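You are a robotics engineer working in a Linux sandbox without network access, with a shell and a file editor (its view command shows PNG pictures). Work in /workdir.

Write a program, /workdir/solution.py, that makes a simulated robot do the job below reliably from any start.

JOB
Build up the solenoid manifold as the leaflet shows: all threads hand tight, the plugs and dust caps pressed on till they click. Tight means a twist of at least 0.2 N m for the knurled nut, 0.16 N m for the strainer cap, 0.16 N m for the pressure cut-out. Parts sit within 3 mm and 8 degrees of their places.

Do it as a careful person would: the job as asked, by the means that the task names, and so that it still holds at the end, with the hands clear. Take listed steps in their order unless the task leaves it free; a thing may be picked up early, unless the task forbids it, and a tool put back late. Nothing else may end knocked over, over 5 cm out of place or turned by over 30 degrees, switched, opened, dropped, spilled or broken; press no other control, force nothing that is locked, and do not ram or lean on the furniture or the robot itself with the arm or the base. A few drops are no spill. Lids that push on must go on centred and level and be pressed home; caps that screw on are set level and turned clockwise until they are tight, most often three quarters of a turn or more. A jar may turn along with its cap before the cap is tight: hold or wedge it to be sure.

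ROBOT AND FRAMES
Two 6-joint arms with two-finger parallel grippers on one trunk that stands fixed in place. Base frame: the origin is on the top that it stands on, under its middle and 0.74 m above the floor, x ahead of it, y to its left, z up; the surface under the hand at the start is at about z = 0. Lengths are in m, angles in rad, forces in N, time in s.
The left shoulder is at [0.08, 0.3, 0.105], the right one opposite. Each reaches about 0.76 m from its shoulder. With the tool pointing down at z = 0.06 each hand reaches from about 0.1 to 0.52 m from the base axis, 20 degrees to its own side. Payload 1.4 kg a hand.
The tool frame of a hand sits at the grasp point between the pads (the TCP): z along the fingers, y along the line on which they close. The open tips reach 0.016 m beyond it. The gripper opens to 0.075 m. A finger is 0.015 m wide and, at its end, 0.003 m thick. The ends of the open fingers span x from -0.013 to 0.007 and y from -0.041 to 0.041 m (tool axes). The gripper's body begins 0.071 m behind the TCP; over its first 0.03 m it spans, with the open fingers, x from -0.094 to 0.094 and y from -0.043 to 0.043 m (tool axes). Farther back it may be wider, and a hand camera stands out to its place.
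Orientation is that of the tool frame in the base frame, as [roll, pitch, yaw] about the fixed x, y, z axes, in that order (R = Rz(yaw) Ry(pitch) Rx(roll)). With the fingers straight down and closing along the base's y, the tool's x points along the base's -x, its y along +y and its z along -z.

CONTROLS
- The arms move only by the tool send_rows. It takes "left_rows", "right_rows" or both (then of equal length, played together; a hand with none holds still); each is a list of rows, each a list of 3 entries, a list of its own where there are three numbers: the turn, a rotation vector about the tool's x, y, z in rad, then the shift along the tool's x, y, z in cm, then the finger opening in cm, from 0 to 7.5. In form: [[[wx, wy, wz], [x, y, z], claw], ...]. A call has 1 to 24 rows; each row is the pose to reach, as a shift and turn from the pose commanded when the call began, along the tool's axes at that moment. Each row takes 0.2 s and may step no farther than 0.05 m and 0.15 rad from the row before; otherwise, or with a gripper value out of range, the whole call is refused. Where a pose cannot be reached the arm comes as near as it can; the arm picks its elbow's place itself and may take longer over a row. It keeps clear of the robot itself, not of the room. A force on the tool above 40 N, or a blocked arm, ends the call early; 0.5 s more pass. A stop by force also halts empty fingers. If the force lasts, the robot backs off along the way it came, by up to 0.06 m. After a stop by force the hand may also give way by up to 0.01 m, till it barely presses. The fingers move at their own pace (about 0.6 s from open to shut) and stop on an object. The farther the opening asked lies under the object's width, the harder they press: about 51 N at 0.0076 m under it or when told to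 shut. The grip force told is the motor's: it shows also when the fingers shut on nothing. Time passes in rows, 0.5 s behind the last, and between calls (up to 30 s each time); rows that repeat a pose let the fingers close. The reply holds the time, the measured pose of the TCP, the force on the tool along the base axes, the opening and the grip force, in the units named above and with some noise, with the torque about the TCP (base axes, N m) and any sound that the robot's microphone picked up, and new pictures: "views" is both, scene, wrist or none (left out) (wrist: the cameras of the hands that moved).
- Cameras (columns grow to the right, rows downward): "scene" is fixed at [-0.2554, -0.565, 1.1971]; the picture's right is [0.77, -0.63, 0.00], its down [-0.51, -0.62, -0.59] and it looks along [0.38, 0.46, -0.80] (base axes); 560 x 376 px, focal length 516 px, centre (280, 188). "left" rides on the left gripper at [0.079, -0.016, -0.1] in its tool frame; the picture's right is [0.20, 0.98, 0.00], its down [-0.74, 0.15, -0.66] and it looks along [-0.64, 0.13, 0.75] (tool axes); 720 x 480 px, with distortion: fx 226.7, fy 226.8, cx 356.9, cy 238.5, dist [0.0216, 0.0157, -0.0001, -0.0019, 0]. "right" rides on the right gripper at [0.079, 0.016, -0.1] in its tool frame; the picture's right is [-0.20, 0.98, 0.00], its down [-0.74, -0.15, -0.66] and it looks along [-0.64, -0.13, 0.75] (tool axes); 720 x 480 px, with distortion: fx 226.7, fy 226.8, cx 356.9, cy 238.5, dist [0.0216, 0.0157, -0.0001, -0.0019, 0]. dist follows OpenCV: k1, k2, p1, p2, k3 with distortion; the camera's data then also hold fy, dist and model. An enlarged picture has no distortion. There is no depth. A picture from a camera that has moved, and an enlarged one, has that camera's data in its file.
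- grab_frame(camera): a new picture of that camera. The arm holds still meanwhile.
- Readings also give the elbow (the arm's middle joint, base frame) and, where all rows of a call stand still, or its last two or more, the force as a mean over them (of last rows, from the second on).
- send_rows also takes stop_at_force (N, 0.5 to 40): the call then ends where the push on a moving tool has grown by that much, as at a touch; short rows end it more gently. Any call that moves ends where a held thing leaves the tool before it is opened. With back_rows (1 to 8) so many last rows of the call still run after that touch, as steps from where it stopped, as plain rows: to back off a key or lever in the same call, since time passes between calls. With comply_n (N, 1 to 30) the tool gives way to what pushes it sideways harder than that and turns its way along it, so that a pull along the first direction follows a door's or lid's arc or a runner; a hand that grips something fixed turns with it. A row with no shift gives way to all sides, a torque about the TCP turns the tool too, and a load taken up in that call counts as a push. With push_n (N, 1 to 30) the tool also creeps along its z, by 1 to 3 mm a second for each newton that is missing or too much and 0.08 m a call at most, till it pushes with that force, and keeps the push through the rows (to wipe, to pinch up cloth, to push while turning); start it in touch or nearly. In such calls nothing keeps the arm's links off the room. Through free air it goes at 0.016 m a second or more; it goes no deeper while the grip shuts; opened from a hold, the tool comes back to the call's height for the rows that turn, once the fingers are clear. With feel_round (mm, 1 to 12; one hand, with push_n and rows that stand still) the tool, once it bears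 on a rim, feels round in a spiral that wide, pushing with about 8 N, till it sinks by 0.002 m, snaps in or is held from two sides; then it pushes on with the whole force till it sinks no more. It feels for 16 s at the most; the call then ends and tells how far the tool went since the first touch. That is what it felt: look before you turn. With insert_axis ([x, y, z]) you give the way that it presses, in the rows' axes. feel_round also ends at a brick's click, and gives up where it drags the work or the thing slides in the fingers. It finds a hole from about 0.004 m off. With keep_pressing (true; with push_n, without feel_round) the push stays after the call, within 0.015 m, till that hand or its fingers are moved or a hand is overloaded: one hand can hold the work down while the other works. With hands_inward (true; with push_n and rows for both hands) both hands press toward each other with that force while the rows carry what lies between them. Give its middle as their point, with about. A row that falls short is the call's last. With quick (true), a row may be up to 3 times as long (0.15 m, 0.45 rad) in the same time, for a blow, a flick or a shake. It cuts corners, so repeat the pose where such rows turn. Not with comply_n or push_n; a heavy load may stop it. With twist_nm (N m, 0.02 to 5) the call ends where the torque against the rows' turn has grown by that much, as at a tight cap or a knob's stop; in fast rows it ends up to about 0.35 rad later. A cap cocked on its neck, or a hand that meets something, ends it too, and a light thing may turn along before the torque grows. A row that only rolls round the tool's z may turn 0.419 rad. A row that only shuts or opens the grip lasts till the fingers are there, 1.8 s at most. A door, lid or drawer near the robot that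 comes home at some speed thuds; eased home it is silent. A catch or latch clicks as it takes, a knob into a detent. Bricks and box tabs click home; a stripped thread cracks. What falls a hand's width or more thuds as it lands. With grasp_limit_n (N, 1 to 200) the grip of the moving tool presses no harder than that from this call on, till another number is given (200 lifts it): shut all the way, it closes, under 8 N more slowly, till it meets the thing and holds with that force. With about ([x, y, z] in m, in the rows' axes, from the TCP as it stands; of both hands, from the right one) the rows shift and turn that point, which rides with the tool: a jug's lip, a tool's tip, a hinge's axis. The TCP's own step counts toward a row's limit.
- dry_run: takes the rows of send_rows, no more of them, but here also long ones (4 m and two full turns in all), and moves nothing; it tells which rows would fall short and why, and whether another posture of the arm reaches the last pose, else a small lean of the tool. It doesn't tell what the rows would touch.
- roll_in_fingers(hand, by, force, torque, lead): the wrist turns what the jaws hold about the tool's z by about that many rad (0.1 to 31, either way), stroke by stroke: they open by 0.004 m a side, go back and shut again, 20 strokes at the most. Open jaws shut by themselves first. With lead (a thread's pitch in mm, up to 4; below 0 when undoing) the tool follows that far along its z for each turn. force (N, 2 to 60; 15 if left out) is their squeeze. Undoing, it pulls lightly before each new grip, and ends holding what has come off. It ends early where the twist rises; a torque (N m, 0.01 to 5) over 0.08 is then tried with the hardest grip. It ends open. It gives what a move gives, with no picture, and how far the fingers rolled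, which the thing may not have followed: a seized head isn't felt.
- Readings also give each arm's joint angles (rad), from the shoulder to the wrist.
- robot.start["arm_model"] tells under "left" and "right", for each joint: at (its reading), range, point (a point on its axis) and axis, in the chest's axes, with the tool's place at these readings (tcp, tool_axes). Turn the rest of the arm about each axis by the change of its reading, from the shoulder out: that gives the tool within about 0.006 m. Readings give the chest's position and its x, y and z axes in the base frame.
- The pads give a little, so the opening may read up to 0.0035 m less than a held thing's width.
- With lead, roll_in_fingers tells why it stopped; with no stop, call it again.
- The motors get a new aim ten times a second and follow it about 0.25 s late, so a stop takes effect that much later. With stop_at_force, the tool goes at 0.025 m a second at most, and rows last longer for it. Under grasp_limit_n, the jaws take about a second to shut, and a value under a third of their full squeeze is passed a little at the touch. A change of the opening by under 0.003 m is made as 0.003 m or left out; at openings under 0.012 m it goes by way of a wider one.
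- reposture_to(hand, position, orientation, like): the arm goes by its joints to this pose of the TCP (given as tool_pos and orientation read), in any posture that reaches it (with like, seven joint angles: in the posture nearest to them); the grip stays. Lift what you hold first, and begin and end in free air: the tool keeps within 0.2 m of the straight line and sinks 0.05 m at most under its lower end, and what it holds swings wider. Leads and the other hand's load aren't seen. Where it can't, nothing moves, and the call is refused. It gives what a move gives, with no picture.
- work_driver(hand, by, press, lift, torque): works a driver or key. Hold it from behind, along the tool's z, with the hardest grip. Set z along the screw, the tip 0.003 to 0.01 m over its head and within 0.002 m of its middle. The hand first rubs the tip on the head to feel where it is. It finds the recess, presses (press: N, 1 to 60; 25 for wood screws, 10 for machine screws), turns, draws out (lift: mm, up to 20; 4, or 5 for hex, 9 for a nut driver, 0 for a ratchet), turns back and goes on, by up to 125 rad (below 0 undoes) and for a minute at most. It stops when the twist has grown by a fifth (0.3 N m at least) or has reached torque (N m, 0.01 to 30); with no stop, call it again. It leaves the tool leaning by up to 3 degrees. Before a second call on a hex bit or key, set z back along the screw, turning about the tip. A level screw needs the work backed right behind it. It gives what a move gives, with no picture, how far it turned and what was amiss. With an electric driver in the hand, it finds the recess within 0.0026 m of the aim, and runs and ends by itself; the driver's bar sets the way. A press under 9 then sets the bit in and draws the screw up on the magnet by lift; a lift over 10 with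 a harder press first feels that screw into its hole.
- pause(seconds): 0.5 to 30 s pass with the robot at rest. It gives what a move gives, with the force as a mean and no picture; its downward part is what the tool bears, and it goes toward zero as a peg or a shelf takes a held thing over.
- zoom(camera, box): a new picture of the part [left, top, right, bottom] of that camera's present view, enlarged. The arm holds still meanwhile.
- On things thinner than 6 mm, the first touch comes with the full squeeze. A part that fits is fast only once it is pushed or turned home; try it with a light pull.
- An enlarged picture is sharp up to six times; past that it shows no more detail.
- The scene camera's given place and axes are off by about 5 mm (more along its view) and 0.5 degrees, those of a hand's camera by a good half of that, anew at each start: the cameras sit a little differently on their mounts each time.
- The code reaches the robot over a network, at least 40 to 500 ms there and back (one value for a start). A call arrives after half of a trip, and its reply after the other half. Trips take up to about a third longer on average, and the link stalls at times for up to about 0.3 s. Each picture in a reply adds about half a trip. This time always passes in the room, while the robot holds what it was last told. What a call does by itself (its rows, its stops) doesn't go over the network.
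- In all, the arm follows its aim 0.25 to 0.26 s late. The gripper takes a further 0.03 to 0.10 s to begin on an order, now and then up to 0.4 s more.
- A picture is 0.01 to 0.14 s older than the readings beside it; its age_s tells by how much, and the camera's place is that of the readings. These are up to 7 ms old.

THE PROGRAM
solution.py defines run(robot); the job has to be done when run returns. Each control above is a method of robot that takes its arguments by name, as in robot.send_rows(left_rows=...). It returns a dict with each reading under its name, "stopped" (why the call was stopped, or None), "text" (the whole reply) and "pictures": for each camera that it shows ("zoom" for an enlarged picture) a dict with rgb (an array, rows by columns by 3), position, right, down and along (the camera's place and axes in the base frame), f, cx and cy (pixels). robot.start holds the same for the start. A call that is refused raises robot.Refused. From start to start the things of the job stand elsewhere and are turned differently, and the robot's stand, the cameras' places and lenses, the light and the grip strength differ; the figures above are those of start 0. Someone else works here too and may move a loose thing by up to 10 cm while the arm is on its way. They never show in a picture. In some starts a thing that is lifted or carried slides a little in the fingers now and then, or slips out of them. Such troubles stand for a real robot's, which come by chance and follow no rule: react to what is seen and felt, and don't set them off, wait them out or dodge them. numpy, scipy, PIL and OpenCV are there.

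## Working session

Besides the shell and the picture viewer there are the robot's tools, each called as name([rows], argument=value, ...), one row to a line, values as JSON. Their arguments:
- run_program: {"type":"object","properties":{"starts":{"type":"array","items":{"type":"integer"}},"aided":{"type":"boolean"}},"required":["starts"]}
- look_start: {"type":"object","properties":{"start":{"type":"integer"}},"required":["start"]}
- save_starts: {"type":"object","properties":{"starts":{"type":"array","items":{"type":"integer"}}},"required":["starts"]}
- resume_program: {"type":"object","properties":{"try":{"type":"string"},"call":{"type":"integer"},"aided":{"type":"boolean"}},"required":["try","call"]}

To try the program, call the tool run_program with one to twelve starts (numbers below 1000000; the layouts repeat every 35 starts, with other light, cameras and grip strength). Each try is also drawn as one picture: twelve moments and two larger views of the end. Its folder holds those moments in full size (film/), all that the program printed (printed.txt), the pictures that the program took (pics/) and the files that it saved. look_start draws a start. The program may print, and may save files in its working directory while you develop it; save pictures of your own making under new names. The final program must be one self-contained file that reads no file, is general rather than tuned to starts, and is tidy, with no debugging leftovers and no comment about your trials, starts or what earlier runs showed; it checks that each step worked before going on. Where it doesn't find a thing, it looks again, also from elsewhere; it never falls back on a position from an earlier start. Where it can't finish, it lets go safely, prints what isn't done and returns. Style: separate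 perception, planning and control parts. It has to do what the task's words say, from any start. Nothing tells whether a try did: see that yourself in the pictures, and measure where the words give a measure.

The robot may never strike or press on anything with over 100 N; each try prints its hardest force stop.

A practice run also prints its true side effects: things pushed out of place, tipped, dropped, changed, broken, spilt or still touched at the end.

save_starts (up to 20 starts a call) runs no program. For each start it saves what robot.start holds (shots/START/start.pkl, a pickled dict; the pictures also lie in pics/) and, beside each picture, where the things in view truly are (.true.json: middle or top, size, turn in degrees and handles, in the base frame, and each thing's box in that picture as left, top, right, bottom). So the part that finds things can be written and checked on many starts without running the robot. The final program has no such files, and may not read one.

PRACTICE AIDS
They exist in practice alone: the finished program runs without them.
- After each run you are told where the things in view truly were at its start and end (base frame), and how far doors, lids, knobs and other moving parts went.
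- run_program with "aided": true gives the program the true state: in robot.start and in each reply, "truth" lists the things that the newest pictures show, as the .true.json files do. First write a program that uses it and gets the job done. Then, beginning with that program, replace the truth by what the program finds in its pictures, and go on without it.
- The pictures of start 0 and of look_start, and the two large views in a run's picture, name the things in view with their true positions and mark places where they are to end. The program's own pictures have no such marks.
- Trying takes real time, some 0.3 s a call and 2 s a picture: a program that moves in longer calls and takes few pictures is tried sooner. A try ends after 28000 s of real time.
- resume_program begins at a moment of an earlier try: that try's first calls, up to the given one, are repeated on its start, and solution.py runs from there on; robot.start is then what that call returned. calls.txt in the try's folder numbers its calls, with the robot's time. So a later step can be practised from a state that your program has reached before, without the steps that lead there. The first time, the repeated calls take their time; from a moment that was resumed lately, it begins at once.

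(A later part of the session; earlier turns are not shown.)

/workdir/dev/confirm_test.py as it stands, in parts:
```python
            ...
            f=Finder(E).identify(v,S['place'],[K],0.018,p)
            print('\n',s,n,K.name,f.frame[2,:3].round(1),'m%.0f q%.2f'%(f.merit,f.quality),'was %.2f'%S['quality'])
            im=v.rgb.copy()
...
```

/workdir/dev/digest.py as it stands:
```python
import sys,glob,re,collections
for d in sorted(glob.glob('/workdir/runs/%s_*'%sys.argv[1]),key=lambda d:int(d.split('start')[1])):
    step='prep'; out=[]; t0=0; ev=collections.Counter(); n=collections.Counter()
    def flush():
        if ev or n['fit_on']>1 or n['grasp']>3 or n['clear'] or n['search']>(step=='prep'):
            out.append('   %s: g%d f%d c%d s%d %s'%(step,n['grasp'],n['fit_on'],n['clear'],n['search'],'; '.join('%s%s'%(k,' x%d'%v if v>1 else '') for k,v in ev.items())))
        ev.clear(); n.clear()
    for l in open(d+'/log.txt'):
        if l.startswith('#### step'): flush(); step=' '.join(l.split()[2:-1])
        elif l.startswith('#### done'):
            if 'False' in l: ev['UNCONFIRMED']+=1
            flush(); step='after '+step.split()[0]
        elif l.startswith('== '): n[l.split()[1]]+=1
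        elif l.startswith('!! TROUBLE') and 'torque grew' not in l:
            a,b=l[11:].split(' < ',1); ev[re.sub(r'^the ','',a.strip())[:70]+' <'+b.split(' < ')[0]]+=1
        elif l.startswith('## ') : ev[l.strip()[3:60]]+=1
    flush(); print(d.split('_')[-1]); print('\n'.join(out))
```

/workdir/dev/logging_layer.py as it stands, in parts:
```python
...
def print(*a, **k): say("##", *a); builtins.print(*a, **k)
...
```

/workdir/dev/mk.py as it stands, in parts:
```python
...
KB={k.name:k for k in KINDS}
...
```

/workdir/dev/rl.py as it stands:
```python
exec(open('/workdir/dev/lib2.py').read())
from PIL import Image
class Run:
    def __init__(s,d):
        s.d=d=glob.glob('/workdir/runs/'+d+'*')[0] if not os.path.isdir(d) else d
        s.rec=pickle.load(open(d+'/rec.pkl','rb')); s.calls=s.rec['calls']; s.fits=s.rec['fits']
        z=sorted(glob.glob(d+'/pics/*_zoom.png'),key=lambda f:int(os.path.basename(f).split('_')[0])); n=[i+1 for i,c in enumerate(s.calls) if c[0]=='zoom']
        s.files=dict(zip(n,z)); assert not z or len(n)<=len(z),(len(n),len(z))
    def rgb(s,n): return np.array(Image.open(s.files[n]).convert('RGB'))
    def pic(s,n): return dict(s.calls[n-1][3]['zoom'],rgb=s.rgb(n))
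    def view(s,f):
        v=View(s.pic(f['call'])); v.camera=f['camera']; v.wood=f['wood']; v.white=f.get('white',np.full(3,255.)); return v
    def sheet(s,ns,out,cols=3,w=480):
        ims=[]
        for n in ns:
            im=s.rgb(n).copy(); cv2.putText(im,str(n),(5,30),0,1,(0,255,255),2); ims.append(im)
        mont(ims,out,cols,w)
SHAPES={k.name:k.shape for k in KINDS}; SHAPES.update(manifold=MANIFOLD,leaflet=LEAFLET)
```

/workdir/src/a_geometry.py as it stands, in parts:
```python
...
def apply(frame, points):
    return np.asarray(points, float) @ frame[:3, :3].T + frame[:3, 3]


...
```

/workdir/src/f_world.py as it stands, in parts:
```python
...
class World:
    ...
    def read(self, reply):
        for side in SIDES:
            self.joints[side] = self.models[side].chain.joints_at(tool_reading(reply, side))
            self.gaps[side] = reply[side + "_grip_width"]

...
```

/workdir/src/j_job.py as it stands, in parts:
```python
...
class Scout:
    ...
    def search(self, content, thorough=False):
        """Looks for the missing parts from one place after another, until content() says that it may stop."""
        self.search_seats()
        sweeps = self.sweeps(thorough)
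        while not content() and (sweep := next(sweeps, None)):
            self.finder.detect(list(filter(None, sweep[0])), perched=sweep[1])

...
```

run_program(starts=[140,143,148,159,150,151,152,153,154,155,156,158], aided=true)

```text
start 140: the program ran to its end; ended at 3446 s after 1080 calls; force stops 0; side effects: none; picture: runs/039_start140/film.png
truly, at the start (base frame, m): seal ring middle [0.221, 0.168, 0.004], turned 94.0 degrees; valve coil middle [0.174, 0.244, 0.02], turned -83.0 degrees; seal ring middle [0.328, 0.429, 0.004], turned 26.0 degrees; valve coil middle [0.252, 0.263, 0.02], turned 174.0 degrees; seal ring middle [0.377, 0.496, 0.004], turned 117.0 degrees; valve coil middle [0.451, 0.272, 0.02], turned -176.0 degrees; mesh strainer middle [0.502, 0.408, 0.024], turned 157.0 degrees; knurled nut middle [0.087, 0.135, 0.008], turned 127.0 degrees; coil plug middle [0.244, 0.093, 0.013], turned -1.0 degrees; knurled nut middle [0.145, 0.039, 0.008], turned -115.0 degrees; coil plug middle [0.357, 0.045, 0.021], turned 24.0 degrees; knurled nut middle [0.457, 0.031, 0.008], turned 108.0 degrees; coil plug middle [0.181, -0.092, 0.013], turned 8.0 degrees; strainer cap middle [0.275, 0.642, 0.014], turned -152.0 degrees; pressure cut-out middle [0.227, -0.3, 0.013], turned -18.0 degrees; dust cap middle [0.458, 0.095, 0.008], turned -158.0 degrees
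truly, at the end (base frame, m): valve coil middle [0.321, 0.241, 0.076], turned -97.0 degrees; seal ring middle [0.33, 0.167, 0.052], turned -8.0 degrees; valve coil middle [0.314, 0.169, 0.076], turned -96.0 degrees; seal ring middle [0.322, 0.096, 0.052], turned 83.0 degrees; valve coil middle [0.305, 0.097, 0.076], turned -96.0 degrees; knurled nut middle [0.322, 0.096, 0.104], turned -159.0 degrees; coil plug middle [0.293, 0.244, 0.086], turned -96.0 degrees; knurled nut middle [0.33, 0.167, 0.104], turned -31.0 degrees; coil plug middle [0.357, 0.045, 0.021], turned 24.0 degrees; knurled nut middle [0.338, 0.239, 0.104], turned 78.0 degrees; coil plug middle [0.181, -0.092, 0.013], turned 8.0 degrees; strainer cap middle [0.346, 0.314, 0.092], turned -166.0 degrees; pressure cut-out middle [0.313, 0.02, 0.088], turned -28.0 degrees; dust cap middle [0.408, 0.307, 0.064], turned 137.0 degrees; dust cap middle [0.375, 0.013, 0.064], turned 151.0 degrees; plug holder middle [0.269, -0.148, 0.011], turned -96.0 degrees
Gave up: no hand can get at the coil plug and bring it to its place.
Not done: part 16, the coil plug.
Not done: part 17, the coil plug.
end 3446s cpu 1547

start 143: the program ran to its end; ended at 2225 s after 1111 calls; force stops 0; side effects: none; picture: runs/039_start143/film.png
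truly, at the start (base frame, m): seal ring middle [0.274, 0.461, 0.004], turned -28.0 degrees; valve coil middle [0.202, 0.47, 0.02], turned 125.0 degrees; seal ring middle [0.315, 0.598, 0.004], turned -174.0 degrees; valve coil middle [0.393, 0.547, 0.02], turned -90.0 degrees; seal ring middle [0.575, 0.459, 0.004], turned -145.0 degrees; valve coil middle [0.356, 0.686, 0.02], turned -19.0 degrees; mesh strainer middle [0.121, 0.547, 0.024], turned 9.0 degrees; knurled nut middle [0.345, -0.172, 0.008], turned 38.0 degrees; coil plug middle [0.367, -0.096, 0.013], turned -11.0 degrees; knurled nut middle [0.194, 0.192, 0.008], turned 52.0 degrees; coil plug middle [0.227, 0.123, 0.013], turned 161.0 degrees; knurled nut middle [0.287, -0.289, 0.008], turned -98.0 degrees; coil plug middle [0.154, -0.197, 0.013], turned 166.0 degrees; strainer cap middle [0.203, 0.263, 0.014], turned -29.0 degrees; pressure cut-out middle [0.215, -0.055, 0.013], turned -76.0 degrees; dust cap middle [0.055, -0.087, 0.008], turned 156.0 degrees
truly, at the end (base frame, m): seal ring middle [0.348, 0.286, 0.052], turned -63.0 degrees; valve coil middle [0.331, 0.287, 0.076], turned -95.0 degrees; seal ring middle [0.336, 0.142, 0.052], turned 140.0 degrees; valve coil middle [0.326, 0.216, 0.076], turned -95.0 degrees; valve coil middle [0.319, 0.143, 0.076], turned -95.0 degrees; knurled nut middle [0.342, 0.214, 0.104], turned -174.0 degrees; coil plug middle [0.297, 0.218, 0.086], turned -95.0 degrees; knurled nut middle [0.348, 0.286, 0.104], turned 178.0 degrees; coil plug middle [0.303, 0.29, 0.086], turned -95.0 degrees; knurled nut middle [0.336, 0.142, 0.104], turned 63.0 degrees; coil plug middle [0.291, 0.146, 0.086], turned -95.0 degrees; strainer cap middle [0.355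, 0.361, 0.092], turned -19.0 degrees; pressure cut-out middle [0.329, 0.066, 0.088], turned -57.0 degrees; dust cap middle [0.416, 0.356, 0.064], turned -179.0 degrees; dust cap middle [0.391, 0.061, 0.064], turned -72.0 degrees
end 2225s cpu 234

start 148: the program ran to its end; ended at 2477 s after 1143 calls; force stops 0; side effects: none; picture: runs/039_start148/film.png
truly, at the start (base frame, m): seal ring middle [0.313, 0.324, 0.004], turned 5.0 degrees; valve coil middle [0.236, 0.032, 0.02], turned 149.0 degrees; seal ring middle [0.126, 0.159, 0.004], turned -172.0 degrees; valve coil middle [0.399, 0.198, 0.02], turned -169.0 degrees; seal ring middle [0.205, 0.103, 0.004], turned 122.0 degrees; valve coil middle [0.307, 0.184, 0.02], turned 72.0 degrees; mesh strainer middle [0.577, 0.206, 0.024], turned 163.0 degrees; knurled nut middle [0.239, -0.07, 0.008], turned -127.0 degrees; coil plug middle [0.402, -0.261, 0.021], turned 62.0 degrees; knurled nut middle [0.221, -0.446, 0.008], turned 28.0 degrees; coil plug middle [0.454, -0.505, 0.013], turned 135.0 degrees; knurled nut middle [0.591, -0.374, 0.008], turned 80.0 degrees; coil plug middle [0.278, -0.296, 0.013], turned 51.0 degrees; strainer cap middle [0.435, 0.286, 0.014], turned -136.0 degrees; pressure cut-out middle [0.237, -0.218, 0.013], turned 106.0 degrees; dust cap middle [0.448, -0.279, 0.008], turned -12.0 degrees
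truly, at the end (base frame, m): seal ring middle [0.343, -0.13, 0.052], turned -51.0 degrees; valve coil middle [0.32, 0.013, 0.076], turned -87.0 degrees; valve coil middle [0.323, -0.059, 0.076], turned -87.0 degrees; valve coil middle [0.327, -0.131, 0.076], turned -87.0 degrees; knurled nut middle [0.336, 0.014, 0.104], turned -86.0 degrees; coil plug middle [0.291, 0.012, 0.086], turned -87.0 degrees; knurled nut middle [0.343, -0.13, 0.104], turned 163.0 degrees; coil plug middle [0.298, -0.132, 0.086], turned -87.0 degrees; knurled nut middle [0.34, -0.058, 0.104], turned -142.0 degrees; coil plug middle [0.294, -0.06, 0.086], turned -88.0 degrees; strainer cap middle [0.333, 0.09, 0.092], turned -132.0 degrees; pressure cut-out middle [0.347, -0.206, 0.088], turned 167.0 degrees; dust cap middle [0.394, 0.093, 0.064], turned 7.0 degrees; dust cap middle [0.409, -0.203, 0.064], turned -133.0 degrees; plug holder middle [0.359, -0.375, 0.011], turned -89.0 degrees
end 2477s cpu 280

start 159: the program ran to its end; ended at 2888 s after 1354 calls; force stops 0; side effects: none; picture: runs/039_start159/film.png
truly, at the start (base frame, m): seal ring middle [0.223, 0.695, 0.004], turned -18.0 degrees; valve coil middle [0.441, 0.475, 0.02], turned -117.0 degrees; seal ring middle [0.286, 0.299, 0.004], turned 141.0 degrees; valve coil middle [0.277, 0.445, 0.02], turned -163.0 degrees; seal ring middle [0.533, 0.604, 0.004], turned 106.0 degrees; valve coil middle [0.487, 0.758, 0.02], turned 63.0 degrees; mesh strainer middle [0.251, 0.545, 0.024], turned 123.0 degrees; knurled nut middle [0.354, -0.083, 0.008], turned -66.0 degrees; coil plug middle [0.424, -0.128, 0.013], turned 75.0 degrees; knurled nut middle [0.486, -0.04, 0.008], turned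 163.0 degrees; coil plug middle [0.208, 0.02, 0.013], turned 29.0 degrees; knurled nut middle [0.08, -0.027, 0.008], turned 118.0 degrees; coil plug middle [0.29, -0.223, 0.013], turned -103.0 degrees; strainer cap middle [0.145, 0.504, 0.014], turned 134.0 degrees; pressure cut-out middle [0.172, -0.053, 0.013], turned 70.0 degrees; dust cap middle [0.43, 0.048, 0.008], turned -37.0 degrees
truly, at the end (base frame, m): valve coil middle [0.345, 0.322, 0.076], turned -101.0 degrees; seal ring middle [0.362, 0.318, 0.052], turned -47.0 degrees; valve coil middle [0.332, 0.251, 0.076], turned -101.0 degrees; seal ring middle [0.348, 0.248, 0.052], turned 67.0 degrees; valve coil middle [0.318, 0.181, 0.076], turned -101.0 degrees; mesh strainer middle [0.376, 0.393, 0.076], turned 151.0 degrees; knurled nut middle [0.348, 0.248, 0.104], turned -72.0 degrees; coil plug middle [0.303, 0.257, 0.086], turned -101.0 degrees; knurled nut middle [0.362, 0.319, 0.104], turned -57.0 degrees; coil plug middle [0.317, 0.327, 0.086], turned -102.0 degrees; knurled nut middle [0.334, 0.177, 0.104], turned 56.0 degrees; coil plug middle [0.29, 0.186, 0.086], turned -101.0 degrees; strainer cap middle [0.376, 0.393, 0.092], turned 124.0 degrees; pressure cut-out middle [0.319, 0.103, 0.088], turned 126.0 degrees; dust cap middle [0.437, 0.381, 0.064], turned 69.0 degrees; dust cap middle [0.38, 0.091, 0.064], turned 180.0 degrees
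end 2888s cpu 336

start 150: the program ran to its end; ended at 2949 s after 1368 calls; force stops 0; side effects: none; picture: runs/039_start150/film.png
truly, at the start (base frame, m): seal ring middle [0.397, 0.295, 0.004], turned -165.0 degrees; valve coil middle [0.485, 0.367, 0.02], turned -4.0 degrees; seal ring middle [0.314, 0.254, 0.004], turned -101.0 degrees; valve coil middle [0.223, 0.258, 0.02], turned -29.0 degrees; seal ring middle [0.503, 0.246, 0.004], turned -137.0 degrees; valve coil middle [0.223, 0.381, 0.02], turned 77.0 degrees; mesh strainer middle [0.156, 0.008, 0.024], turned -102.0 degrees; knurled nut middle [0.481, -0.414, 0.008], turned 118.0 degrees; coil plug middle [0.33, -0.431, 0.013], turned -44.0 degrees; knurled nut middle [0.234, -0.212, 0.008], turned -8.0 degrees; coil plug middle [0.301, -0.194, 0.013], turned 149.0 degrees; knurled nut middle [0.164, -0.206, 0.008], turned -127.0 degrees; coil plug middle [0.26, -0.418, 0.013], turned 77.0 degrees; strainer cap middle [0.236, -0.016, 0.014], turned 106.0 degrees; pressure cut-out middle [0.233, -0.12, 0.013], turned 51.0 degrees; dust cap middle [0.56, -0.36, 0.008], turned -173.0 degrees
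truly, at the end (base frame, m): seal ring middle [0.366, -0.164, 0.052], turned 67.0 degrees; valve coil middle [0.327, -0.025, 0.076], turned -81.0 degrees; seal ring middle [0.343, -0.022, 0.052], turned -92.0 degrees; valve coil middle [0.339, -0.096, 0.076], turned -81.0 degrees; seal ring middle [0.355, -0.093, 0.052], turned -130.0 degrees; valve coil middle [0.35, -0.166, 0.076], turned -81.0 degrees; knurled nut middle [0.366, -0.164, 0.104], turned -121.0 degrees; coil plug middle [0.322, -0.171, 0.086], turned -82.0 degrees; knurled nut middle [0.343, -0.022, 0.104], turned 31.0 degrees; coil plug middle [0.298, -0.029, 0.086], turned -81.0 degrees; knurled nut middle [0.355, -0.093, 0.104], turned -3.0 degrees; coil plug middle [0.31, -0.1, 0.086], turned -81.0 degrees; strainer cap middle [0.331, 0.053, 0.092], turned -177.0 degrees; pressure cut-out middle [0.379, -0.239, 0.088], turned -43.0 degrees; dust cap middle [0.44, -0.229, 0.064], turned -148.0 degrees; plug holder middle [0.376, -0.423, 0.011], turned -74.0 degrees
end 2949s cpu 298

start 151: the program ran to its end; ended at 2359 s after 1203 calls; force stops 0; side effects: none; picture: runs/039_start151/film.png
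truly, at the start (base frame, m): seal ring middle [0.293, 0.129, 0.004], turned -33.0 degrees; valve coil middle [0.307, 0.32, 0.02], turned 58.0 degrees; seal ring middle [0.543, 0.54, 0.004], turned -162.0 degrees; valve coil middle [0.334, 0.675, 0.02], turned -95.0 degrees; seal ring middle [0.549, 0.388, 0.004], turned -58.0 degrees; valve coil middle [0.331, 0.481, 0.02], turned -164.0 degrees; knurled nut middle [0.366, -0.231, 0.008], turned -115.0 degrees; coil plug middle [0.459, 0.04, 0.013], turned 52.0 degrees; knurled nut middle [0.26, 0.053, 0.008], turned 136.0 degrees; coil plug middle [0.283, 0.062, 0.013], turned -155.0 degrees; knurled nut middle [0.226, 0.132, 0.008], turned -158.0 degrees; coil plug middle [0.415, -0.11, 0.013], turned -92.0 degrees; strainer cap middle [0.46, 0.699, 0.014], turned -171.0 degrees; pressure cut-out middle [0.491, 0.226, 0.013], turned -65.0 degrees; dust cap middle [0.213, -0.139, 0.008], turned 60.0 degrees; dust cap middle [0.203, -0.009, 0.008], turned 169.0 degrees
truly, at the end (base frame, m): seal ring middle [0.386, 0.288, 0.052], turned 70.0 degrees; valve coil middle [0.369, 0.29, 0.076], turned -99.0 degrees; seal ring middle [0.364, 0.145, 0.052], turned 164.0 degrees; valve coil middle [0.359, 0.219, 0.076], turned -98.0 degrees; seal ring middle [0.375, 0.216, 0.052], turned 37.0 degrees; valve coil middle [0.349, 0.148, 0.076], turned -99.0 degrees; knurled nut middle [0.365, 0.145, 0.104], turned -32.0 degrees; coil plug middle [0.33, 0.223, 0.086], turned -98.0 degrees; knurled nut middle [0.375, 0.217, 0.104], turned -32.0 degrees; coil plug middle [0.341, 0.295, 0.086], turned -99.0 degrees; knurled nut middle [0.385, 0.288, 0.104], turned -58.0 degrees; coil plug middle [0.32, 0.152, 0.086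], turned -99.0 degrees; strainer cap middle [0.397, 0.363, 0.092], turned -164.0 degrees; pressure cut-out middle [0.353, 0.07, 0.088], turned -54.0 degrees; dust cap middle [0.458, 0.354, 0.064], turned -71.0 degrees; dust cap middle [0.415, 0.061, 0.064], turned 100.0 degrees
end 2358s cpu 294

start 152: the program ran to its end; ended at 2396 s after 1213 calls; force stops 1, the hardest at 40 N; side effects: none; picture: runs/039_start152/film.png
truly, at the start (base frame, m): valve coil middle [0.33, 0.618, 0.02], turned 86.0 degrees; seal ring middle [0.436, 0.681, 0.004], turned 26.0 degrees; valve coil middle [0.558, 0.521, 0.02], turned 139.0 degrees; seal ring middle [0.537, 0.631, 0.004], turned -39.0 degrees; valve coil middle [0.134, 0.488, 0.02], turned -29.0 degrees; mesh strainer middle [0.495, 0.735, 0.024], turned -66.0 degrees; knurled nut middle [0.336, 0.312, 0.008], turned -129.0 degrees; coil plug middle [0.193, 0.258, 0.013], turned -40.0 degrees; knurled nut middle [0.43, -0.047, 0.008], turned 168.0 degrees; coil plug middle [0.464, 0.064, 0.013], turned -1.0 degrees; knurled nut middle [0.49, -0.115, 0.008], turned 3.0 degrees; coil plug middle [0.174, 0.024, 0.013], turned 58.0 degrees; strainer cap middle [0.239, 0.44, 0.014], turned 108.0 degrees; pressure cut-out middle [0.158, -0.155, 0.013], turned -78.0 degrees; dust cap middle [0.251, 0.17, 0.008], turned 140.0 degrees; dust cap middle [0.217, -0.068, 0.008], turned 36.0 degrees
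truly, at the end (base frame, m): valve coil middle [0.394, 0.342, 0.076], turned -102.0 degrees; seal ring middle [0.396, 0.268, 0.052], turned -11.0 degrees; valve coil middle [0.38, 0.271, 0.076], turned -101.0 degrees; valve coil middle [0.366, 0.201, 0.076], turned -102.0 degrees; knurled nut middle [0.41, 0.339, 0.104], turned -90.0 degrees; coil plug middle [0.365, 0.348, 0.086], turned -102.0 degrees; knurled nut middle [0.396, 0.268, 0.104], turned -86.0 degrees; coil plug middle [0.352, 0.277, 0.086], turned -101.0 degrees; knurled nut middle [0.382, 0.198, 0.104], turned 151.0 degrees; coil plug middle [0.338, 0.207, 0.086], turned -102.0 degrees; strainer cap middle [0.425, 0.413, 0.092], turned 134.0 degrees; pressure cut-out middle [0.367, 0.123, 0.088], turned -27.0 degrees; dust cap middle [0.486, 0.401, 0.064], turned 83.0 degrees; dust cap middle [0.428, 0.111, 0.064], turned 175.0 degrees
end 2396s cpu 300

start 153: the program ran to its end; ended at 2158 s after 1129 calls; force stops 0; side effects: none; picture: runs/039_start153/film.png
truly, at the start (base frame, m): seal ring middle [0.23, 0.124, 0.004], turned -86.0 degrees; valve coil middle [0.508, 0.222, 0.02], turned 151.0 degrees; seal ring middle [0.328, 0.371, 0.004], turned -149.0 degrees; valve coil middle [0.507, 0.617, 0.02], turned 132.0 degrees; seal ring middle [0.253, 0.574, 0.004], turned 44.0 degrees; valve coil middle [0.475, 0.504, 0.02], turned 42.0 degrees; mesh strainer middle [0.528, 0.69, 0.024], turned -124.0 degrees; knurled nut middle [0.041, -0.092, 0.008], turned -47.0 degrees; coil plug middle [0.399, 0.331, 0.016], turned 168.0 degrees; knurled nut middle [0.126, 0.003, 0.008], turned -49.0 degrees; coil plug middle [0.3, 0.184, 0.014], turned 143.0 degrees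; knurled nut middle [0.281, -0.047, 0.008], turned -33.0 degrees; coil plug middle [0.132, -0.112, 0.013], turned -121.0 degrees; strainer cap middle [0.348, 0.463, 0.014], turned -61.0 degrees; pressure cut-out middle [0.316, 0.022, 0.013], turned -40.0 degrees; dust cap middle [0.352, -0.055, 0.008], turned -15.0 degrees
truly, at the end (base frame, m): valve coil middle [0.42, 0.313, 0.076], turned -122.0 degrees; seal ring middle [0.435, 0.304, 0.052], turned -45.0 degrees; valve coil middle [0.382, 0.251, 0.076], turned -122.0 degrees; valve coil middle [0.344, 0.19, 0.076], turned -122.0 degrees; mesh strainer middle [0.475, 0.368, 0.076], turned 173.0 degrees; knurled nut middle [0.358, 0.182, 0.104], turned 92.0 degrees; coil plug middle [0.396, 0.328, 0.086], turned -122.0 degrees; knurled nut middle [0.396, 0.243, 0.104], turned 51.0 degrees; coil plug middle [0.358, 0.267, 0.086], turned -122.0 degrees; knurled nut middle [0.435, 0.304, 0.104], turned 109.0 degrees; coil plug middle [0.319, 0.206, 0.086], turned -122.0 degrees; strainer cap middle [0.475, 0.368, 0.092], turned -11.0 degrees; pressure cut-out middle [0.317, 0.117, 0.088], turned 73.0 degrees; dust cap middle [0.527, 0.335, 0.064], turned 177.0 degrees; dust cap middle [0.37, 0.084, 0.064], turned 3.0 degrees; flux tub middle [0.488, -0.559, 0.03], turned 50.0 degrees
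end 2158s cpu 282

start 154: the program ran to its end; ended at 2336 s after 1165 calls; force stops 1, the hardest at 40 N; side effects: none; picture: runs/039_start154/film.png
truly, at the start (base frame, m): seal ring middle [0.347, 0.421, 0.004], turned -25.0 degrees; valve coil middle [0.351, 0.242, 0.02], turned 66.0 degrees; seal ring middle [0.244, 0.282, 0.004], turned -94.0 degrees; valve coil middle [0.187, 0.361, 0.02], turned -53.0 degrees; seal ring middle [0.023, 0.143, 0.004], turned 168.0 degrees; valve coil middle [0.475, 0.269, 0.02], turned -52.0 degrees; mesh strainer middle [0.421, 0.407, 0.024], turned 46.0 degrees; knurled nut middle [0.069, -0.092, 0.008], turned 129.0 degrees; coil plug middle [0.451, -0.004, 0.013], turned 13.0 degrees; knurled nut middle [0.24, -0.081, 0.008], turned -77.0 degrees; coil plug middle [0.174, -0.314, 0.013], turned -16.0 degrees; knurled nut middle [0.234, -0.164, 0.008], turned -158.0 degrees; coil plug middle [0.213, -0.407, 0.013], turned -4.0 degrees; strainer cap middle [0.233, 0.083, 0.014], turned 46.0 degrees; pressure cut-out middle [0.458, -0.093, 0.013], turned -131.0 degrees; dust cap middle [0.304, -0.55, 0.008], turned -52.0 degrees
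truly, at the end (base frame, m): seal ring middle [0.318, -0.108, 0.052], turned -176.0 degrees; valve coil middle [0.302, 0.036, 0.076], turned -91.0 degrees; valve coil middle [0.302, -0.108, 0.076], turned -90.0 degrees; mesh strainer middle [0.32, 0.112, 0.076], turned -135.0 degrees; knurled nut middle [0.318, -0.108, 0.104], turned -112.0 degrees; coil plug middle [0.274, 0.037, 0.086], turned -91.0 degrees; coil plug middle [0.273, -0.035, 0.086], turned -91.0 degrees; coil plug middle [0.273, -0.107, 0.087], turned -91.0 degrees; strainer cap middle [0.32, 0.112, 0.092], turned 128.0 degrees; pressure cut-out middle [0.318, -0.184, 0.088], turned -113.0 degrees; dust cap middle [0.38, -0.184, 0.064], turned 179.0 degrees; plug holder middle [0.292, -0.356, 0.011], turned -90.0 degrees
end 2336s cpu 280

start 155: the program ran to its end; ended at 2591 s after 1165 calls; force stops 0; side effects: none; picture: runs/039_start155/film.png
truly, at the start (base frame, m): seal ring middle [0.535, 0.392, 0.004], turned -109.0 degrees; valve coil middle [0.398, 0.481, 0.02], turned 97.0 degrees; seal ring middle [0.399, 0.373, 0.004], turned -82.0 degrees; valve coil middle [0.134, 0.466, 0.02], turned 58.0 degrees; seal ring middle [0.463, 0.121, 0.004], turned 178.0 degrees; valve coil middle [0.231, 0.232, 0.02], turned 86.0 degrees; mesh strainer middle [0.254, 0.403, 0.024], turned 158.0 degrees; knurled nut middle [0.138, 0.169, 0.008], turned -54.0 degrees; coil plug middle [0.216, -0.297, 0.013], turned 30.0 degrees; knurled nut middle [0.505, -0.305, 0.008], turned 87.0 degrees; coil plug middle [0.464, -0.006, 0.013], turned 126.0 degrees; knurled nut middle [0.232, 0.135, 0.008], turned 150.0 degrees; coil plug middle [0.21, -0.058, 0.013], turned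 55.0 degrees; strainer cap middle [0.478, 0.063, 0.014], turned -55.0 degrees; pressure cut-out middle [0.351, -0.27, 0.013], turned 120.0 degrees; dust cap middle [0.158, 0.097, 0.008], turned -63.0 degrees
truly, at the end (base frame, m): seal ring middle [0.341, 0.03, 0.052], turned -164.0 degrees; valve coil middle [0.354, 0.174, 0.076], turned -101.0 degrees; seal ring middle [0.356, 0.1, 0.052], turned -93.0 degrees; valve coil middle [0.339, 0.104, 0.076], turned -102.0 degrees; seal ring middle [0.37, 0.171, 0.052], turned -179.0 degrees; valve coil middle [0.325, 0.033, 0.076], turned -101.0 degrees; mesh strainer middle [0.386, 0.245, 0.076], turned 32.0 degrees; knurled nut middle [0.356, 0.1, 0.104], turned 1.0 degrees; coil plug middle [0.296, 0.039, 0.086], turned -101.0 degrees; knurled nut middle [0.341, 0.03, 0.104], turned -145.0 degrees; coil plug middle [0.326, 0.179, 0.086], turned -102.0 degrees; knurled nut middle [0.37, 0.171, 0.104], turned -81.0 degrees; coil plug middle [0.311, 0.11, 0.086], turned -102.0 degrees; strainer cap middle [0.386, 0.245, 0.092], turned -96.0 degrees; pressure cut-out middle [0.325, -0.045, 0.088], turned -12.0 degrees; dust cap middle [0.446, 0.233, 0.064], turned 75.0 degrees
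end 2591s cpu 280

start 156: the program ran to its end; ended at 2431 s after 1247 calls; force stops 0; side effects: none; picture: runs/039_start156/film.png
truly, at the start (base frame, m): seal ring middle [0.395, 0.38, 0.004], turned -119.0 degrees; valve coil middle [0.637, 0.427, 0.02], turned -128.0 degrees; seal ring middle [0.549, 0.345, 0.004], turned -147.0 degrees; valve coil middle [0.423, 0.441, 0.02], turned 75.0 degrees; seal ring middle [0.623, 0.327, 0.004], turned 54.0 degrees; valve coil middle [0.273, 0.523, 0.02], turned 139.0 degrees; mesh strainer middle [0.547, 0.269, 0.024], turned 178.0 degrees; knurled nut middle [0.087, -0.105, 0.008], turned -174.0 degrees; coil plug middle [0.221, -0.218, 0.013], turned 60.0 degrees; knurled nut middle [0.288, 0.048, 0.008], turned 77.0 degrees; coil plug middle [0.439, -0.132, 0.013], turned 156.0 degrees; knurled nut middle [0.249, -0.092, 0.008], turned -9.0 degrees; coil plug middle [0.416, -0.304, 0.013], turned -45.0 degrees; strainer cap middle [0.477, 0.592, 0.014], turned 98.0 degrees; pressure cut-out middle [0.247, 0.174, 0.013], turned -59.0 degrees; dust cap middle [0.157, 0.101, 0.008], turned 162.0 degrees
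truly, at the end (base frame, m): seal ring middle [0.404, 0.234, 0.052], turned -132.0 degrees; valve coil middle [0.388, 0.237, 0.076], turned -102.0 degrees; seal ring middle [0.389, 0.163, 0.052], turned -43.0 degrees; valve coil middle [0.372, 0.167, 0.076], turned -103.0 degrees; seal ring middle [0.373, 0.093, 0.052], turned 81.0 degrees; valve coil middle [0.357, 0.096, 0.076], turned -102.0 degrees; mesh strainer middle [0.42, 0.308, 0.076], turned -165.0 degrees; knurled nut middle [0.374, 0.093, 0.104], turned -34.0 degrees; coil plug middle [0.344, 0.173, 0.086], turned -102.0 degrees; knurled nut middle [0.404, 0.234, 0.104], turned -120.0 degrees; coil plug middle [0.359, 0.243, 0.086], turned -102.0 degrees; knurled nut middle [0.389, 0.163, 0.104], turned 72.0 degrees; coil plug middle [0.329, 0.102, 0.086], turned -102.0 degrees; strainer cap middle [0.42, 0.308, 0.092], turned -125.0 degrees; pressure cut-out middle [0.358, 0.019, 0.088], turned 101.0 degrees; dust cap middle [0.48, 0.295, 0.064], turned -32.0 degrees
end 2431s cpu 249

start 158: the program ran to its end; ended at 2631 s after 1166 calls; force stops 0; side effects: none; picture: runs/039_start158/film.png
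truly, at the start (base frame, m): seal ring middle [0.09, -0.139, 0.004], turned 91.0 degrees; valve coil middle [0.201, 0.006, 0.02], turned -149.0 degrees; seal ring middle [0.269, -0.254, 0.004], turned -25.0 degrees; valve coil middle [0.198, -0.235, 0.02], turned -91.0 degrees; seal ring middle [0.213, -0.175, 0.004], turned 179.0 degrees; valve coil middle [0.391, 0.09, 0.02], turned 71.0 degrees; mesh strainer middle [0.498, -0.121, 0.024], turned -68.0 degrees; knurled nut middle [0.464, -0.523, 0.008], turned 15.0 degrees; coil plug middle [0.426, -0.183, 0.021], turned 99.0 degrees; knurled nut middle [0.439, -0.448, 0.008], turned 40.0 degrees; coil plug middle [0.402, -0.704, 0.013], turned -46.0 degrees; knurled nut middle [0.304, -0.655, 0.008], turned 97.0 degrees; coil plug middle [0.209, -0.36, 0.013], turned 137.0 degrees; strainer cap middle [0.239, 0.278, 0.014], turned -41.0 degrees; pressure cut-out middle [0.499, -0.447, 0.013], turned -9.0 degrees; dust cap middle [0.491, -0.348, 0.008], turned 136.0 degrees
truly, at the end (base frame, m): valve coil middle [0.338, -0.17, 0.076], turned -85.0 degrees; valve coil middle [0.345, -0.242, 0.076], turned -85.0 degrees; valve coil middle [0.351, -0.314, 0.076], turned -85.0 degrees; knurled nut middle [0.361, -0.24, 0.104], turned 121.0 degrees; coil plug middle [0.309, -0.173, 0.086], turned -84.0 degrees; knurled nut middle [0.354, -0.169, 0.104], turned -175.0 degrees; coil plug middle [0.322, -0.316, 0.086], turned -85.0 degrees; knurled nut middle [0.367, -0.312, 0.104], turned -146.0 degrees; coil plug middle [0.316, -0.245, 0.086], turned -86.0 degrees; strainer cap middle [0.347, -0.093, 0.092], turned -103.0 degrees; pressure cut-out middle [0.374, -0.388, 0.088], turned -77.0 degrees; dust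 cap middle [0.409, -0.087, 0.064], turned 125.0 degrees; dust cap middle [0.436, -0.382, 0.064], turned -74.0 degrees; plug holder middle [0.365, -0.561, 0.011], turned -85.0 degrees
end 2631s cpu 250
```

```bash
cd /workdir; python3 dev/digest.py 039 | cut -c1-420; grep -h "arrive" runs/039_start*/log.txt | python3 -c "
import sys,re,numpy as np
A=np.array([[float(x) for x in re.search(r'\[(.*)\]',l).group(1).split()] for l in sys.stdin]); m=np.abs(A).max(1); print(len(m),np.percentile(m,[50,90,97,99]),(m>25).mean())"
```

```text
start140
   1 mesh strainer: g2 f1 c1 s0 
   5 pressure cut-out: g4 f2 c0 s0 
   6 seal ring: g2 f1 c0 s1 stopped in row 5 (left hand): the held thing left the tool; the comman <send
   8 seal ring: g1 f1 c0 s0 seal ring catches on its seat <lower
   11 red coil: g1 f1 c1 s0 no hand can get at the coil plug and bring it to its place <next_hold x6
   16 coil plug: g0 f0 c0 s0 no hand can get at the coil plug and bring it to its place <next_hold x24; Gave up: no hand can get at the coil plug and bring it to; Not done: part 16, the coil plug.; Not done: part 17, the coil plug.; end 3446s cpu 1547
start143
   7 seal ring: g1 f1 c0 s0 seal ring catches on its seat <lower
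   8 seal ring: g3 f1 c0 s1 stopped in row 5 (left hand): the held thing left the tool; the comman <send; seal ring was not gripped well <grasp
   after 17: g0 f0 c0 s0 end 2225s cpu 234
start148
   4 strainer cap: g1 f1 c0 s1 strainer cap is not where it was <inspect
   after 17: g0 f0 c0 s0 end 2477s cpu 280
start150
   4 strainer cap: g2 f2 c0 s0 
   5 pressure cut-out: g6 f1 c1 s0 arm fell short <send x3
   13 knurled nut: g2 f2 c0 s0 
   14 knurled nut: g2 f2 c0 s0 
   after 17: g0 f0 c0 s0 end 2949s cpu 298
start151
   4 strainer cap: g3 f2 c0 s0 
   14 knurled nut: g3 f2 c0 s0 
   16 coil plug: g3 f1 c0 s1 coil plug is not where it was <inspect
   after 17: g0 f0 c0 s0 end 2358s cpu 294
start152
   1 mesh strainer: g2 f1 c0 s1 
   3 blue dust cap: g2 f1 c1 s0 
   5 pressure cut-out: g3 f2 c0 s0 
   7 seal ring: g2 f2 c0 s0 seal ring catches on its seat <lower
   13 knurled nut: g1 f1 c0 s1 knurled nut is not where it was <inspect
   16 coil plug: g3 f1 c0 s0 stopped in row 4 (left hand): the force on the tool passed its limit a <send
   after 17: g0 f0 c0 s0 end 2396s cpu 300
start153
   1 mesh strainer: g3 f1 c1 s0 
   5 pressure cut-out: g4 f2 c1 s0 
   after 17: g0 f0 c0 s0 end 2158s cpu 282
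start154
   7 seal ring: g2 f3 c1 s0 a pose is out of reach <joints_for x2; seal ring catches on its seat <lower
   10 green coil: g1 f1 c0 s1 green coil is not where it was <inspect
   16 coil plug: g3 f1 c0 s0 stopped in row 4 (right hand): the force on the tool passed its limit  <send
   after 17: g0 f0 c0 s0 end 2336s cpu 280
start155
   5 pressure cut-out: g4 f2 c0 s0 
   8 seal ring: g2 f2 c0 s1 stopped in row 7 (left hand): the held thing left the tool; the comman <send
   17 coil plug: g3 f1 c0 s2 coil plug is not where it was <inspect x2
   after 17: g0 f0 c0 s0 end 2591s cpu 280
start156
   7 seal ring: g1 f2 c0 s0 a pose is out of reach <joints_for
   13 knurled nut: g2 f2 c0 s0 
   after 17: g0 f0 c0 s0 end 2431s cpu 249
start158
   4 strainer cap: g2 f2 c0 s0 strainer cap catches on its seat <lower
   13 knurled nut: g2 f2 c0 s0 
   after 17: g0 f0 c0 s0 end 2631s cpu 250
start159
   6 seal ring: g9 f1 c1 s2 stopped in row 17 (left hand): the held thing left the tool; the comma <send; arm fell short <send x4; stopped in row 6 (left hand): the held thing left the tool; the comman <send
   11 red coil: g3 f1 c0 s0 fingers do not get down beside the red coil <grasp
   12 knurled nut: g3 f1 c0 s1 knurled nut has moved <grasp
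   14 knurled nut: g5 f2 c0 s0 arm fell short <send x3
   after 17: g0 f0 c0 s0 end 2888s cpu 336
1413 [ 9.   15.   20.64 26.  ] 0.01132342533616419
```

```bash
cd /workdir && grep -E "####|cand.*coil plug|plan coil plug|== clear|== make" runs/039_start140/log.txt | cut -c1-110 | uniq | head -60; ls -d runs/*_start0 runs/*_start35 runs/*_start70 2>/dev/null | tail -5
```

```text
    cand 35 [243. 105.] coil plug up [1. 0. 0.] m670 q0.81  cpu 1.6
    cand 47 [369.  63.] coil plug up [ 0.  0. -1.] m39 q0.00  cpu 0.3
    cand 51 [180. -84.] coil plug up [1. 0. 0.] m630 q0.80  cpu 1.3
    cand 60 [345.  30.] coil plug up [1. 0. 0.] m385 q0.55  cpu 4.8
    cand 78 [339.  66.] coil plug up [ 0. -1.  0.] m144 q-0.15  cpu 4.2
    cand 85 [348.  30.] coil plug up [1. 0. 0.] m394 q0.47  cpu 4.9
    cand 86 [363.  84.] coil plug up [0. 0. 1.] m12 q0.00  cpu 0.3
    cand 87 [348.  -6.] coil plug up [-1.  0.  1.] m334 q0.18 LEAN cpu 4.9
    cand 88 [333.  -3.] coil plug up [1. 0. 0.] m321 q0.19 LEAN cpu 4.9
    cand 89 [381. 159.] coil plug up [0. 0. 1.] m-48 q0.00  cpu 0.3
    cand 119 [348.  30.] coil plug up [1. 0. 0.] m410 q0.51  cpu 5.1
    cand 123 [345.  -3.] coil plug up [1. 0. 0.] m402 q0.27 LEAN cpu 5.1
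    cand 124 [363.  84.] coil plug up [0. 0. 1.] m10 q0.00  cpu 0.3
#### step 1 mesh strainer 284s
== clear green coil [252.5 265.7  20. ] 284s
#### done mesh strainer True cpu 16
#### step 2 red dust cap 389s
#### done red dust cap True cpu 5
#### step 3 blue dust cap 452s
#### done blue dust cap True cpu 6
#### step 4 strainer cap 518s
#### done strainer cap True cpu 4
#### step 5 pressure cut-out 687s
    cand 367 [480. -66.] coil plug up [-1.  0.  0.] m85 q0.27  cpu 2.8
#### done pressure cut-out True cpu 31
#### step 6 seal ring 1010s
    cand 470 [369.  24.] coil plug up [1. 0. 0.] m239 q0.58  cpu 1.7
#### done seal ring True cpu 11
#### step 7 seal ring 1104s
#### done seal ring True cpu 5
#### step 8 seal ring 1170s
#### done seal ring True cpu 23
#### step 9 blue coil 1258s
#### done blue coil True cpu 7
#### step 10 green coil 1317s
#### done green coil True cpu 5
#### step 11 red coil 1378s
== clear coil plug [356.3  48.1  20.5] 1378s
  plan coil plug cpu 19.1 
  plan coil plug cpu 19.6 
  plan coil plug cpu 19.5 r(0.360 0.040) t-36 o3 c6.5
    cand 643 [356.  48.] coil plug up [1. 0. 0.] m404 q0.69  cpu 1.0
  plan coil plug cpu 19.7 
  plan coil plug cpu 19.8 r(0.358 0.037) t-37 o3 c7.4
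    cand 645 [355.  48.] coil plug up [1. 0. 0.] m408 q0.74  cpu 1.0
  plan coil plug cpu 18.4 
  plan coil plug cpu 20.2 
  plan coil plug cpu 20.5 
#### done red coil True cpu 191
#### step 12 knurled nut 1560s
#### done knurled nut True cpu 5
#### step 13 knurled nut 1834s
#### done knurled nut True cpu 5
#### step 14 knurled nut 2105s
#### done knurled nut True cpu 26
#### step 15 coil plug 2387s
  plan coil plug cpu 3.1 l(0.235 0.089) t37 o9 c2.1 | l(0.228 0.394) t-52 o9 c1.5 | l(0.235 0.402) t0 o9 c0.3 
    cand 959 [243.  96.] coil plug up [1. 0. 0.] m844 q0.83  cpu 1.0
  plan coil plug cpu 3.0 l(0.236 0.088) t37 o9 c1.5 | l(0.200 0.049) t-52 o9 c1.6 | l(0.204 0.039) t0 o9 c0.3 
  plan coil plug cpu 3.1 l(0.200 0.049) t-52 o9 c1.3 | l(0.204 0.039) t0 o9 c0.3 | l(0.299 0.247) t0 o4 c0.9
runs/026_start0
runs/027_start0
runs/028_start0
runs/029_start0
runs/036_start70
```

```bash
cd /workdir && sed -i "s/'was %.2f'%S\['quality'\])/'was %.2f'%S['quality'],'raw %.2f'%(f.fit.quality if f.fit else 0),v.name,(apply(f.frame,K.hull.middle)\/MM).round(1))/" dev/confirm_test.py && python3 dev/confirm_test.py 039 140:47,60,78,85,87,88,119,123,470,643 | grep was
```

```text
 140 47 coil plug [ 0.  0. -1.] m39 q0.00 was 0.00 raw 0.00 scene [365.2  64.2  26. ]
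 140 60 coil plug [1. 0. 0.] m385 q0.55 was 0.55 raw 0.55 left [356.4  45.9  20.5]
 140 78 coil plug [ 0. -1.  0.] m144 q-0.15 was -0.15 raw 0.19 right [352.   51.3  27.2]
 140 85 coil plug [1. 0. 0.] m394 q0.47 was 0.47 raw 0.47 left [353.8  47.5  20.5]
 140 87 coil plug [-0.5  0.   0.8] m334 q0.18 was 0.18 raw 0.36 left [354.6  46.5  28.2]
 140 88 coil plug [1.  0.  0.2] m375 q0.25 was 0.19 raw 0.42 left [353.9  48.2  22.3]
 140 119 coil plug [1. 0. 0.] m410 q0.51 was 0.51 raw 0.51 left [354.3  47.3  20.5]
 140 123 coil plug [1.  0.  0.3] m305 q0.20 was 0.27 raw 0.39 left [354.4  43.7  22.6]
 140 470 coil plug [1. 0. 0.] m239 q0.58 was 0.58 raw 0.58 left [355.8  48.3  20.5]
 140 643 coil plug [1. 0. 0.] m404 q0.69 was 0.69 raw 0.69 right [354.6  47.5  20.5]
```

View /workdir/pics/a.png

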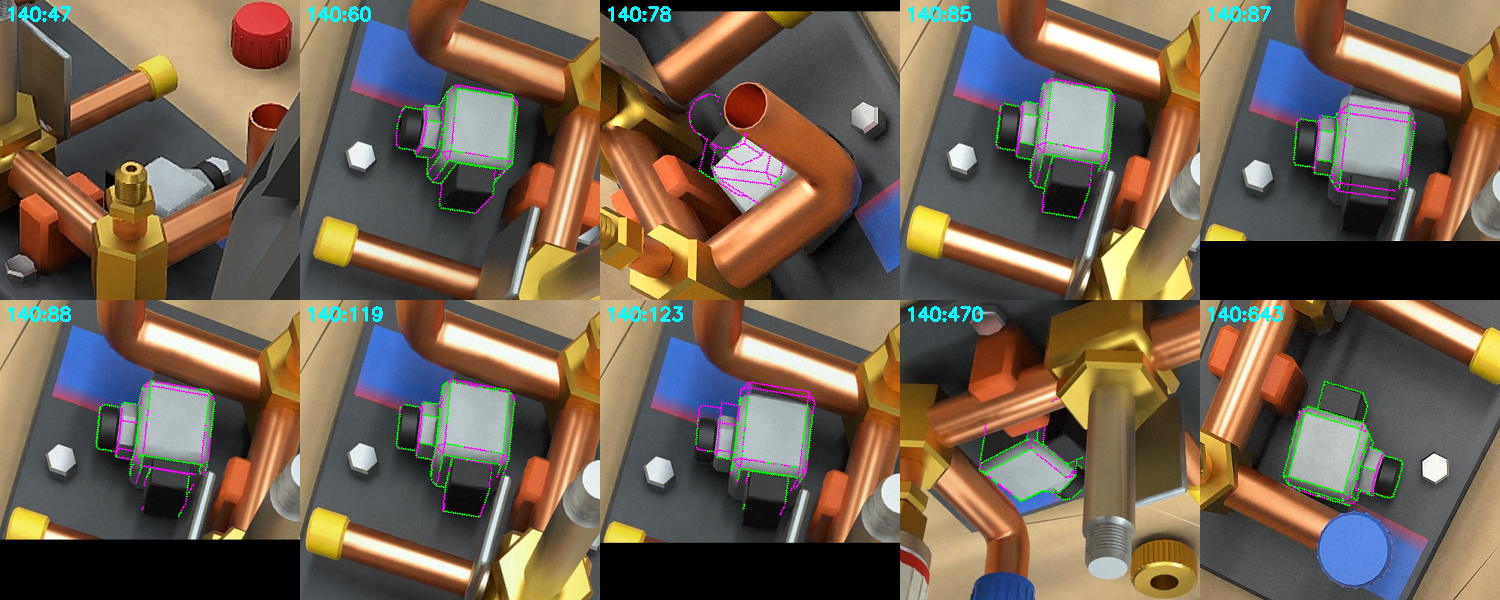

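```bash
cd /workdir && cat > dev/cand_stats.py <<'E'
exec(open('/workdir/dev/mk.py').read())
rows=[]
for d in sorted(sum((glob.glob('/workdir/runs/'+a+'_start*') for a in sys.argv[1:]),[])):
    if not os.path.exists(d+'/rec.pkl'): continue
    rec=pickle.load(open(d+'/rec.pkl','rb')); calls=rec['calls']
    for S in rec['sights']:
        if S['merit']<70 or not 0.25<S['quality']<0.62: continue
        K=KB[S['kind']]; m=apply(S['frame'],K.hull.middle); best=1
        for c in calls[max(S['call']-12,0):S['call']+12]:
            T=c[2].get('truth') or []; T=T.get('things',[]) if isinstance(T,dict) else T
            for t in T:
                if (t['name'] in S['kind'] or t['name']=='valve coil' and S['kind'].endswith(' coil')) and 'centre' in t: best=min(best,np.linalg.norm((t['centre']-m)[:2]))
        rows.append((S['kind'],calls[S['call']-1][1].get('camera')=='scene',best<0.02,S['merit'],S['quality'],os.path.basename(d),S['call'],S['flat']))
for k in sorted({r[0] for r in rows}):
    for ok in (False,True):
        L=[r for r in rows if r[0]==k and r[2]==ok and (not ok or r[4]<0.55)]
        print(k,'TRUE' if ok else 'false',len(L),' '.join('%d/%.2f%s%s'%(r[3],r[4],'s'*r[1],'L'*(not r[7])) for r in sorted(L,key=lambda r:-r[4]*min(r[3],400))[:16]))
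E
python3 dev/cand_stats.py 033 038 039
```

```text
blue coil false 0 
blue coil TRUE 0 
blue dust cap false 2 520/0.60 175/0.31
blue dust cap TRUE 0 
coil plug false 13 342/0.43s 332/0.41sL 655/0.34L 551/0.29 358/0.31s 1464/0.26L 335/0.31s 281/0.27s 246/0.30sL 173/0.31s 70/0.38 70/0.34 85/0.27
coil plug TRUE 68 679/0.55L 621/0.55L 743/0.55L 814/0.55 771/0.55 745/0.55 785/0.54 771/0.54 648/0.54L 770/0.54L 426/0.54 780/0.53 670/0.53sL 756/0.53L 696/0.53 757/0.53
green coil false 1 1202/0.60
green coil TRUE 0 
knurled nut false 2 200/0.47s 130/0.48s
knurled nut TRUE 12 340/0.54s 300/0.45 235/0.41 209/0.45 187/0.45 168/0.47 201/0.38 180/0.35 174/0.30L 126/0.33 91/0.41 101/0.28
mesh strainer false 24 407/0.45L 302/0.47L 277/0.42sL 293/0.39 269/0.39sL 226/0.44L 211/0.46 203/0.44 269/0.31sL 173/0.47s 161/0.48s 162/0.47s 152/0.46s 253/0.27sL 138/0.42s 106/0.38
mesh strainer TRUE 0 
pressure cut-out false 0 
pressure cut-out TRUE 9 467/0.55 707/0.55 739/0.53 733/0.53 407/0.53 381/0.52 817/0.49 907/0.45 120/0.54
red coil false 4 1084/0.61 1023/0.61 407/0.56 767/0.56
red coil TRUE 0 
seal ring false 26 284/0.57L 298/0.52L 301/0.48 271/0.52L 248/0.51L 283/0.44L 181/0.41L 163/0.43sL 160/0.43sL 161/0.41sL 224/0.29 162/0.39sL 171/0.35L 149/0.38 125/0.38sL 132/0.35
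seal ring TRUE 35 401/0.50 350/0.50 350/0.49 485/0.42 350/0.47 345/0.47 349/0.47 349/0.46 347/0.46 348/0.46 389/0.41 347/0.45 474/0.39 344/0.45 347/0.45 344/0.45
strainer cap false 1 864/0.27L
strainer cap TRUE 0 
```

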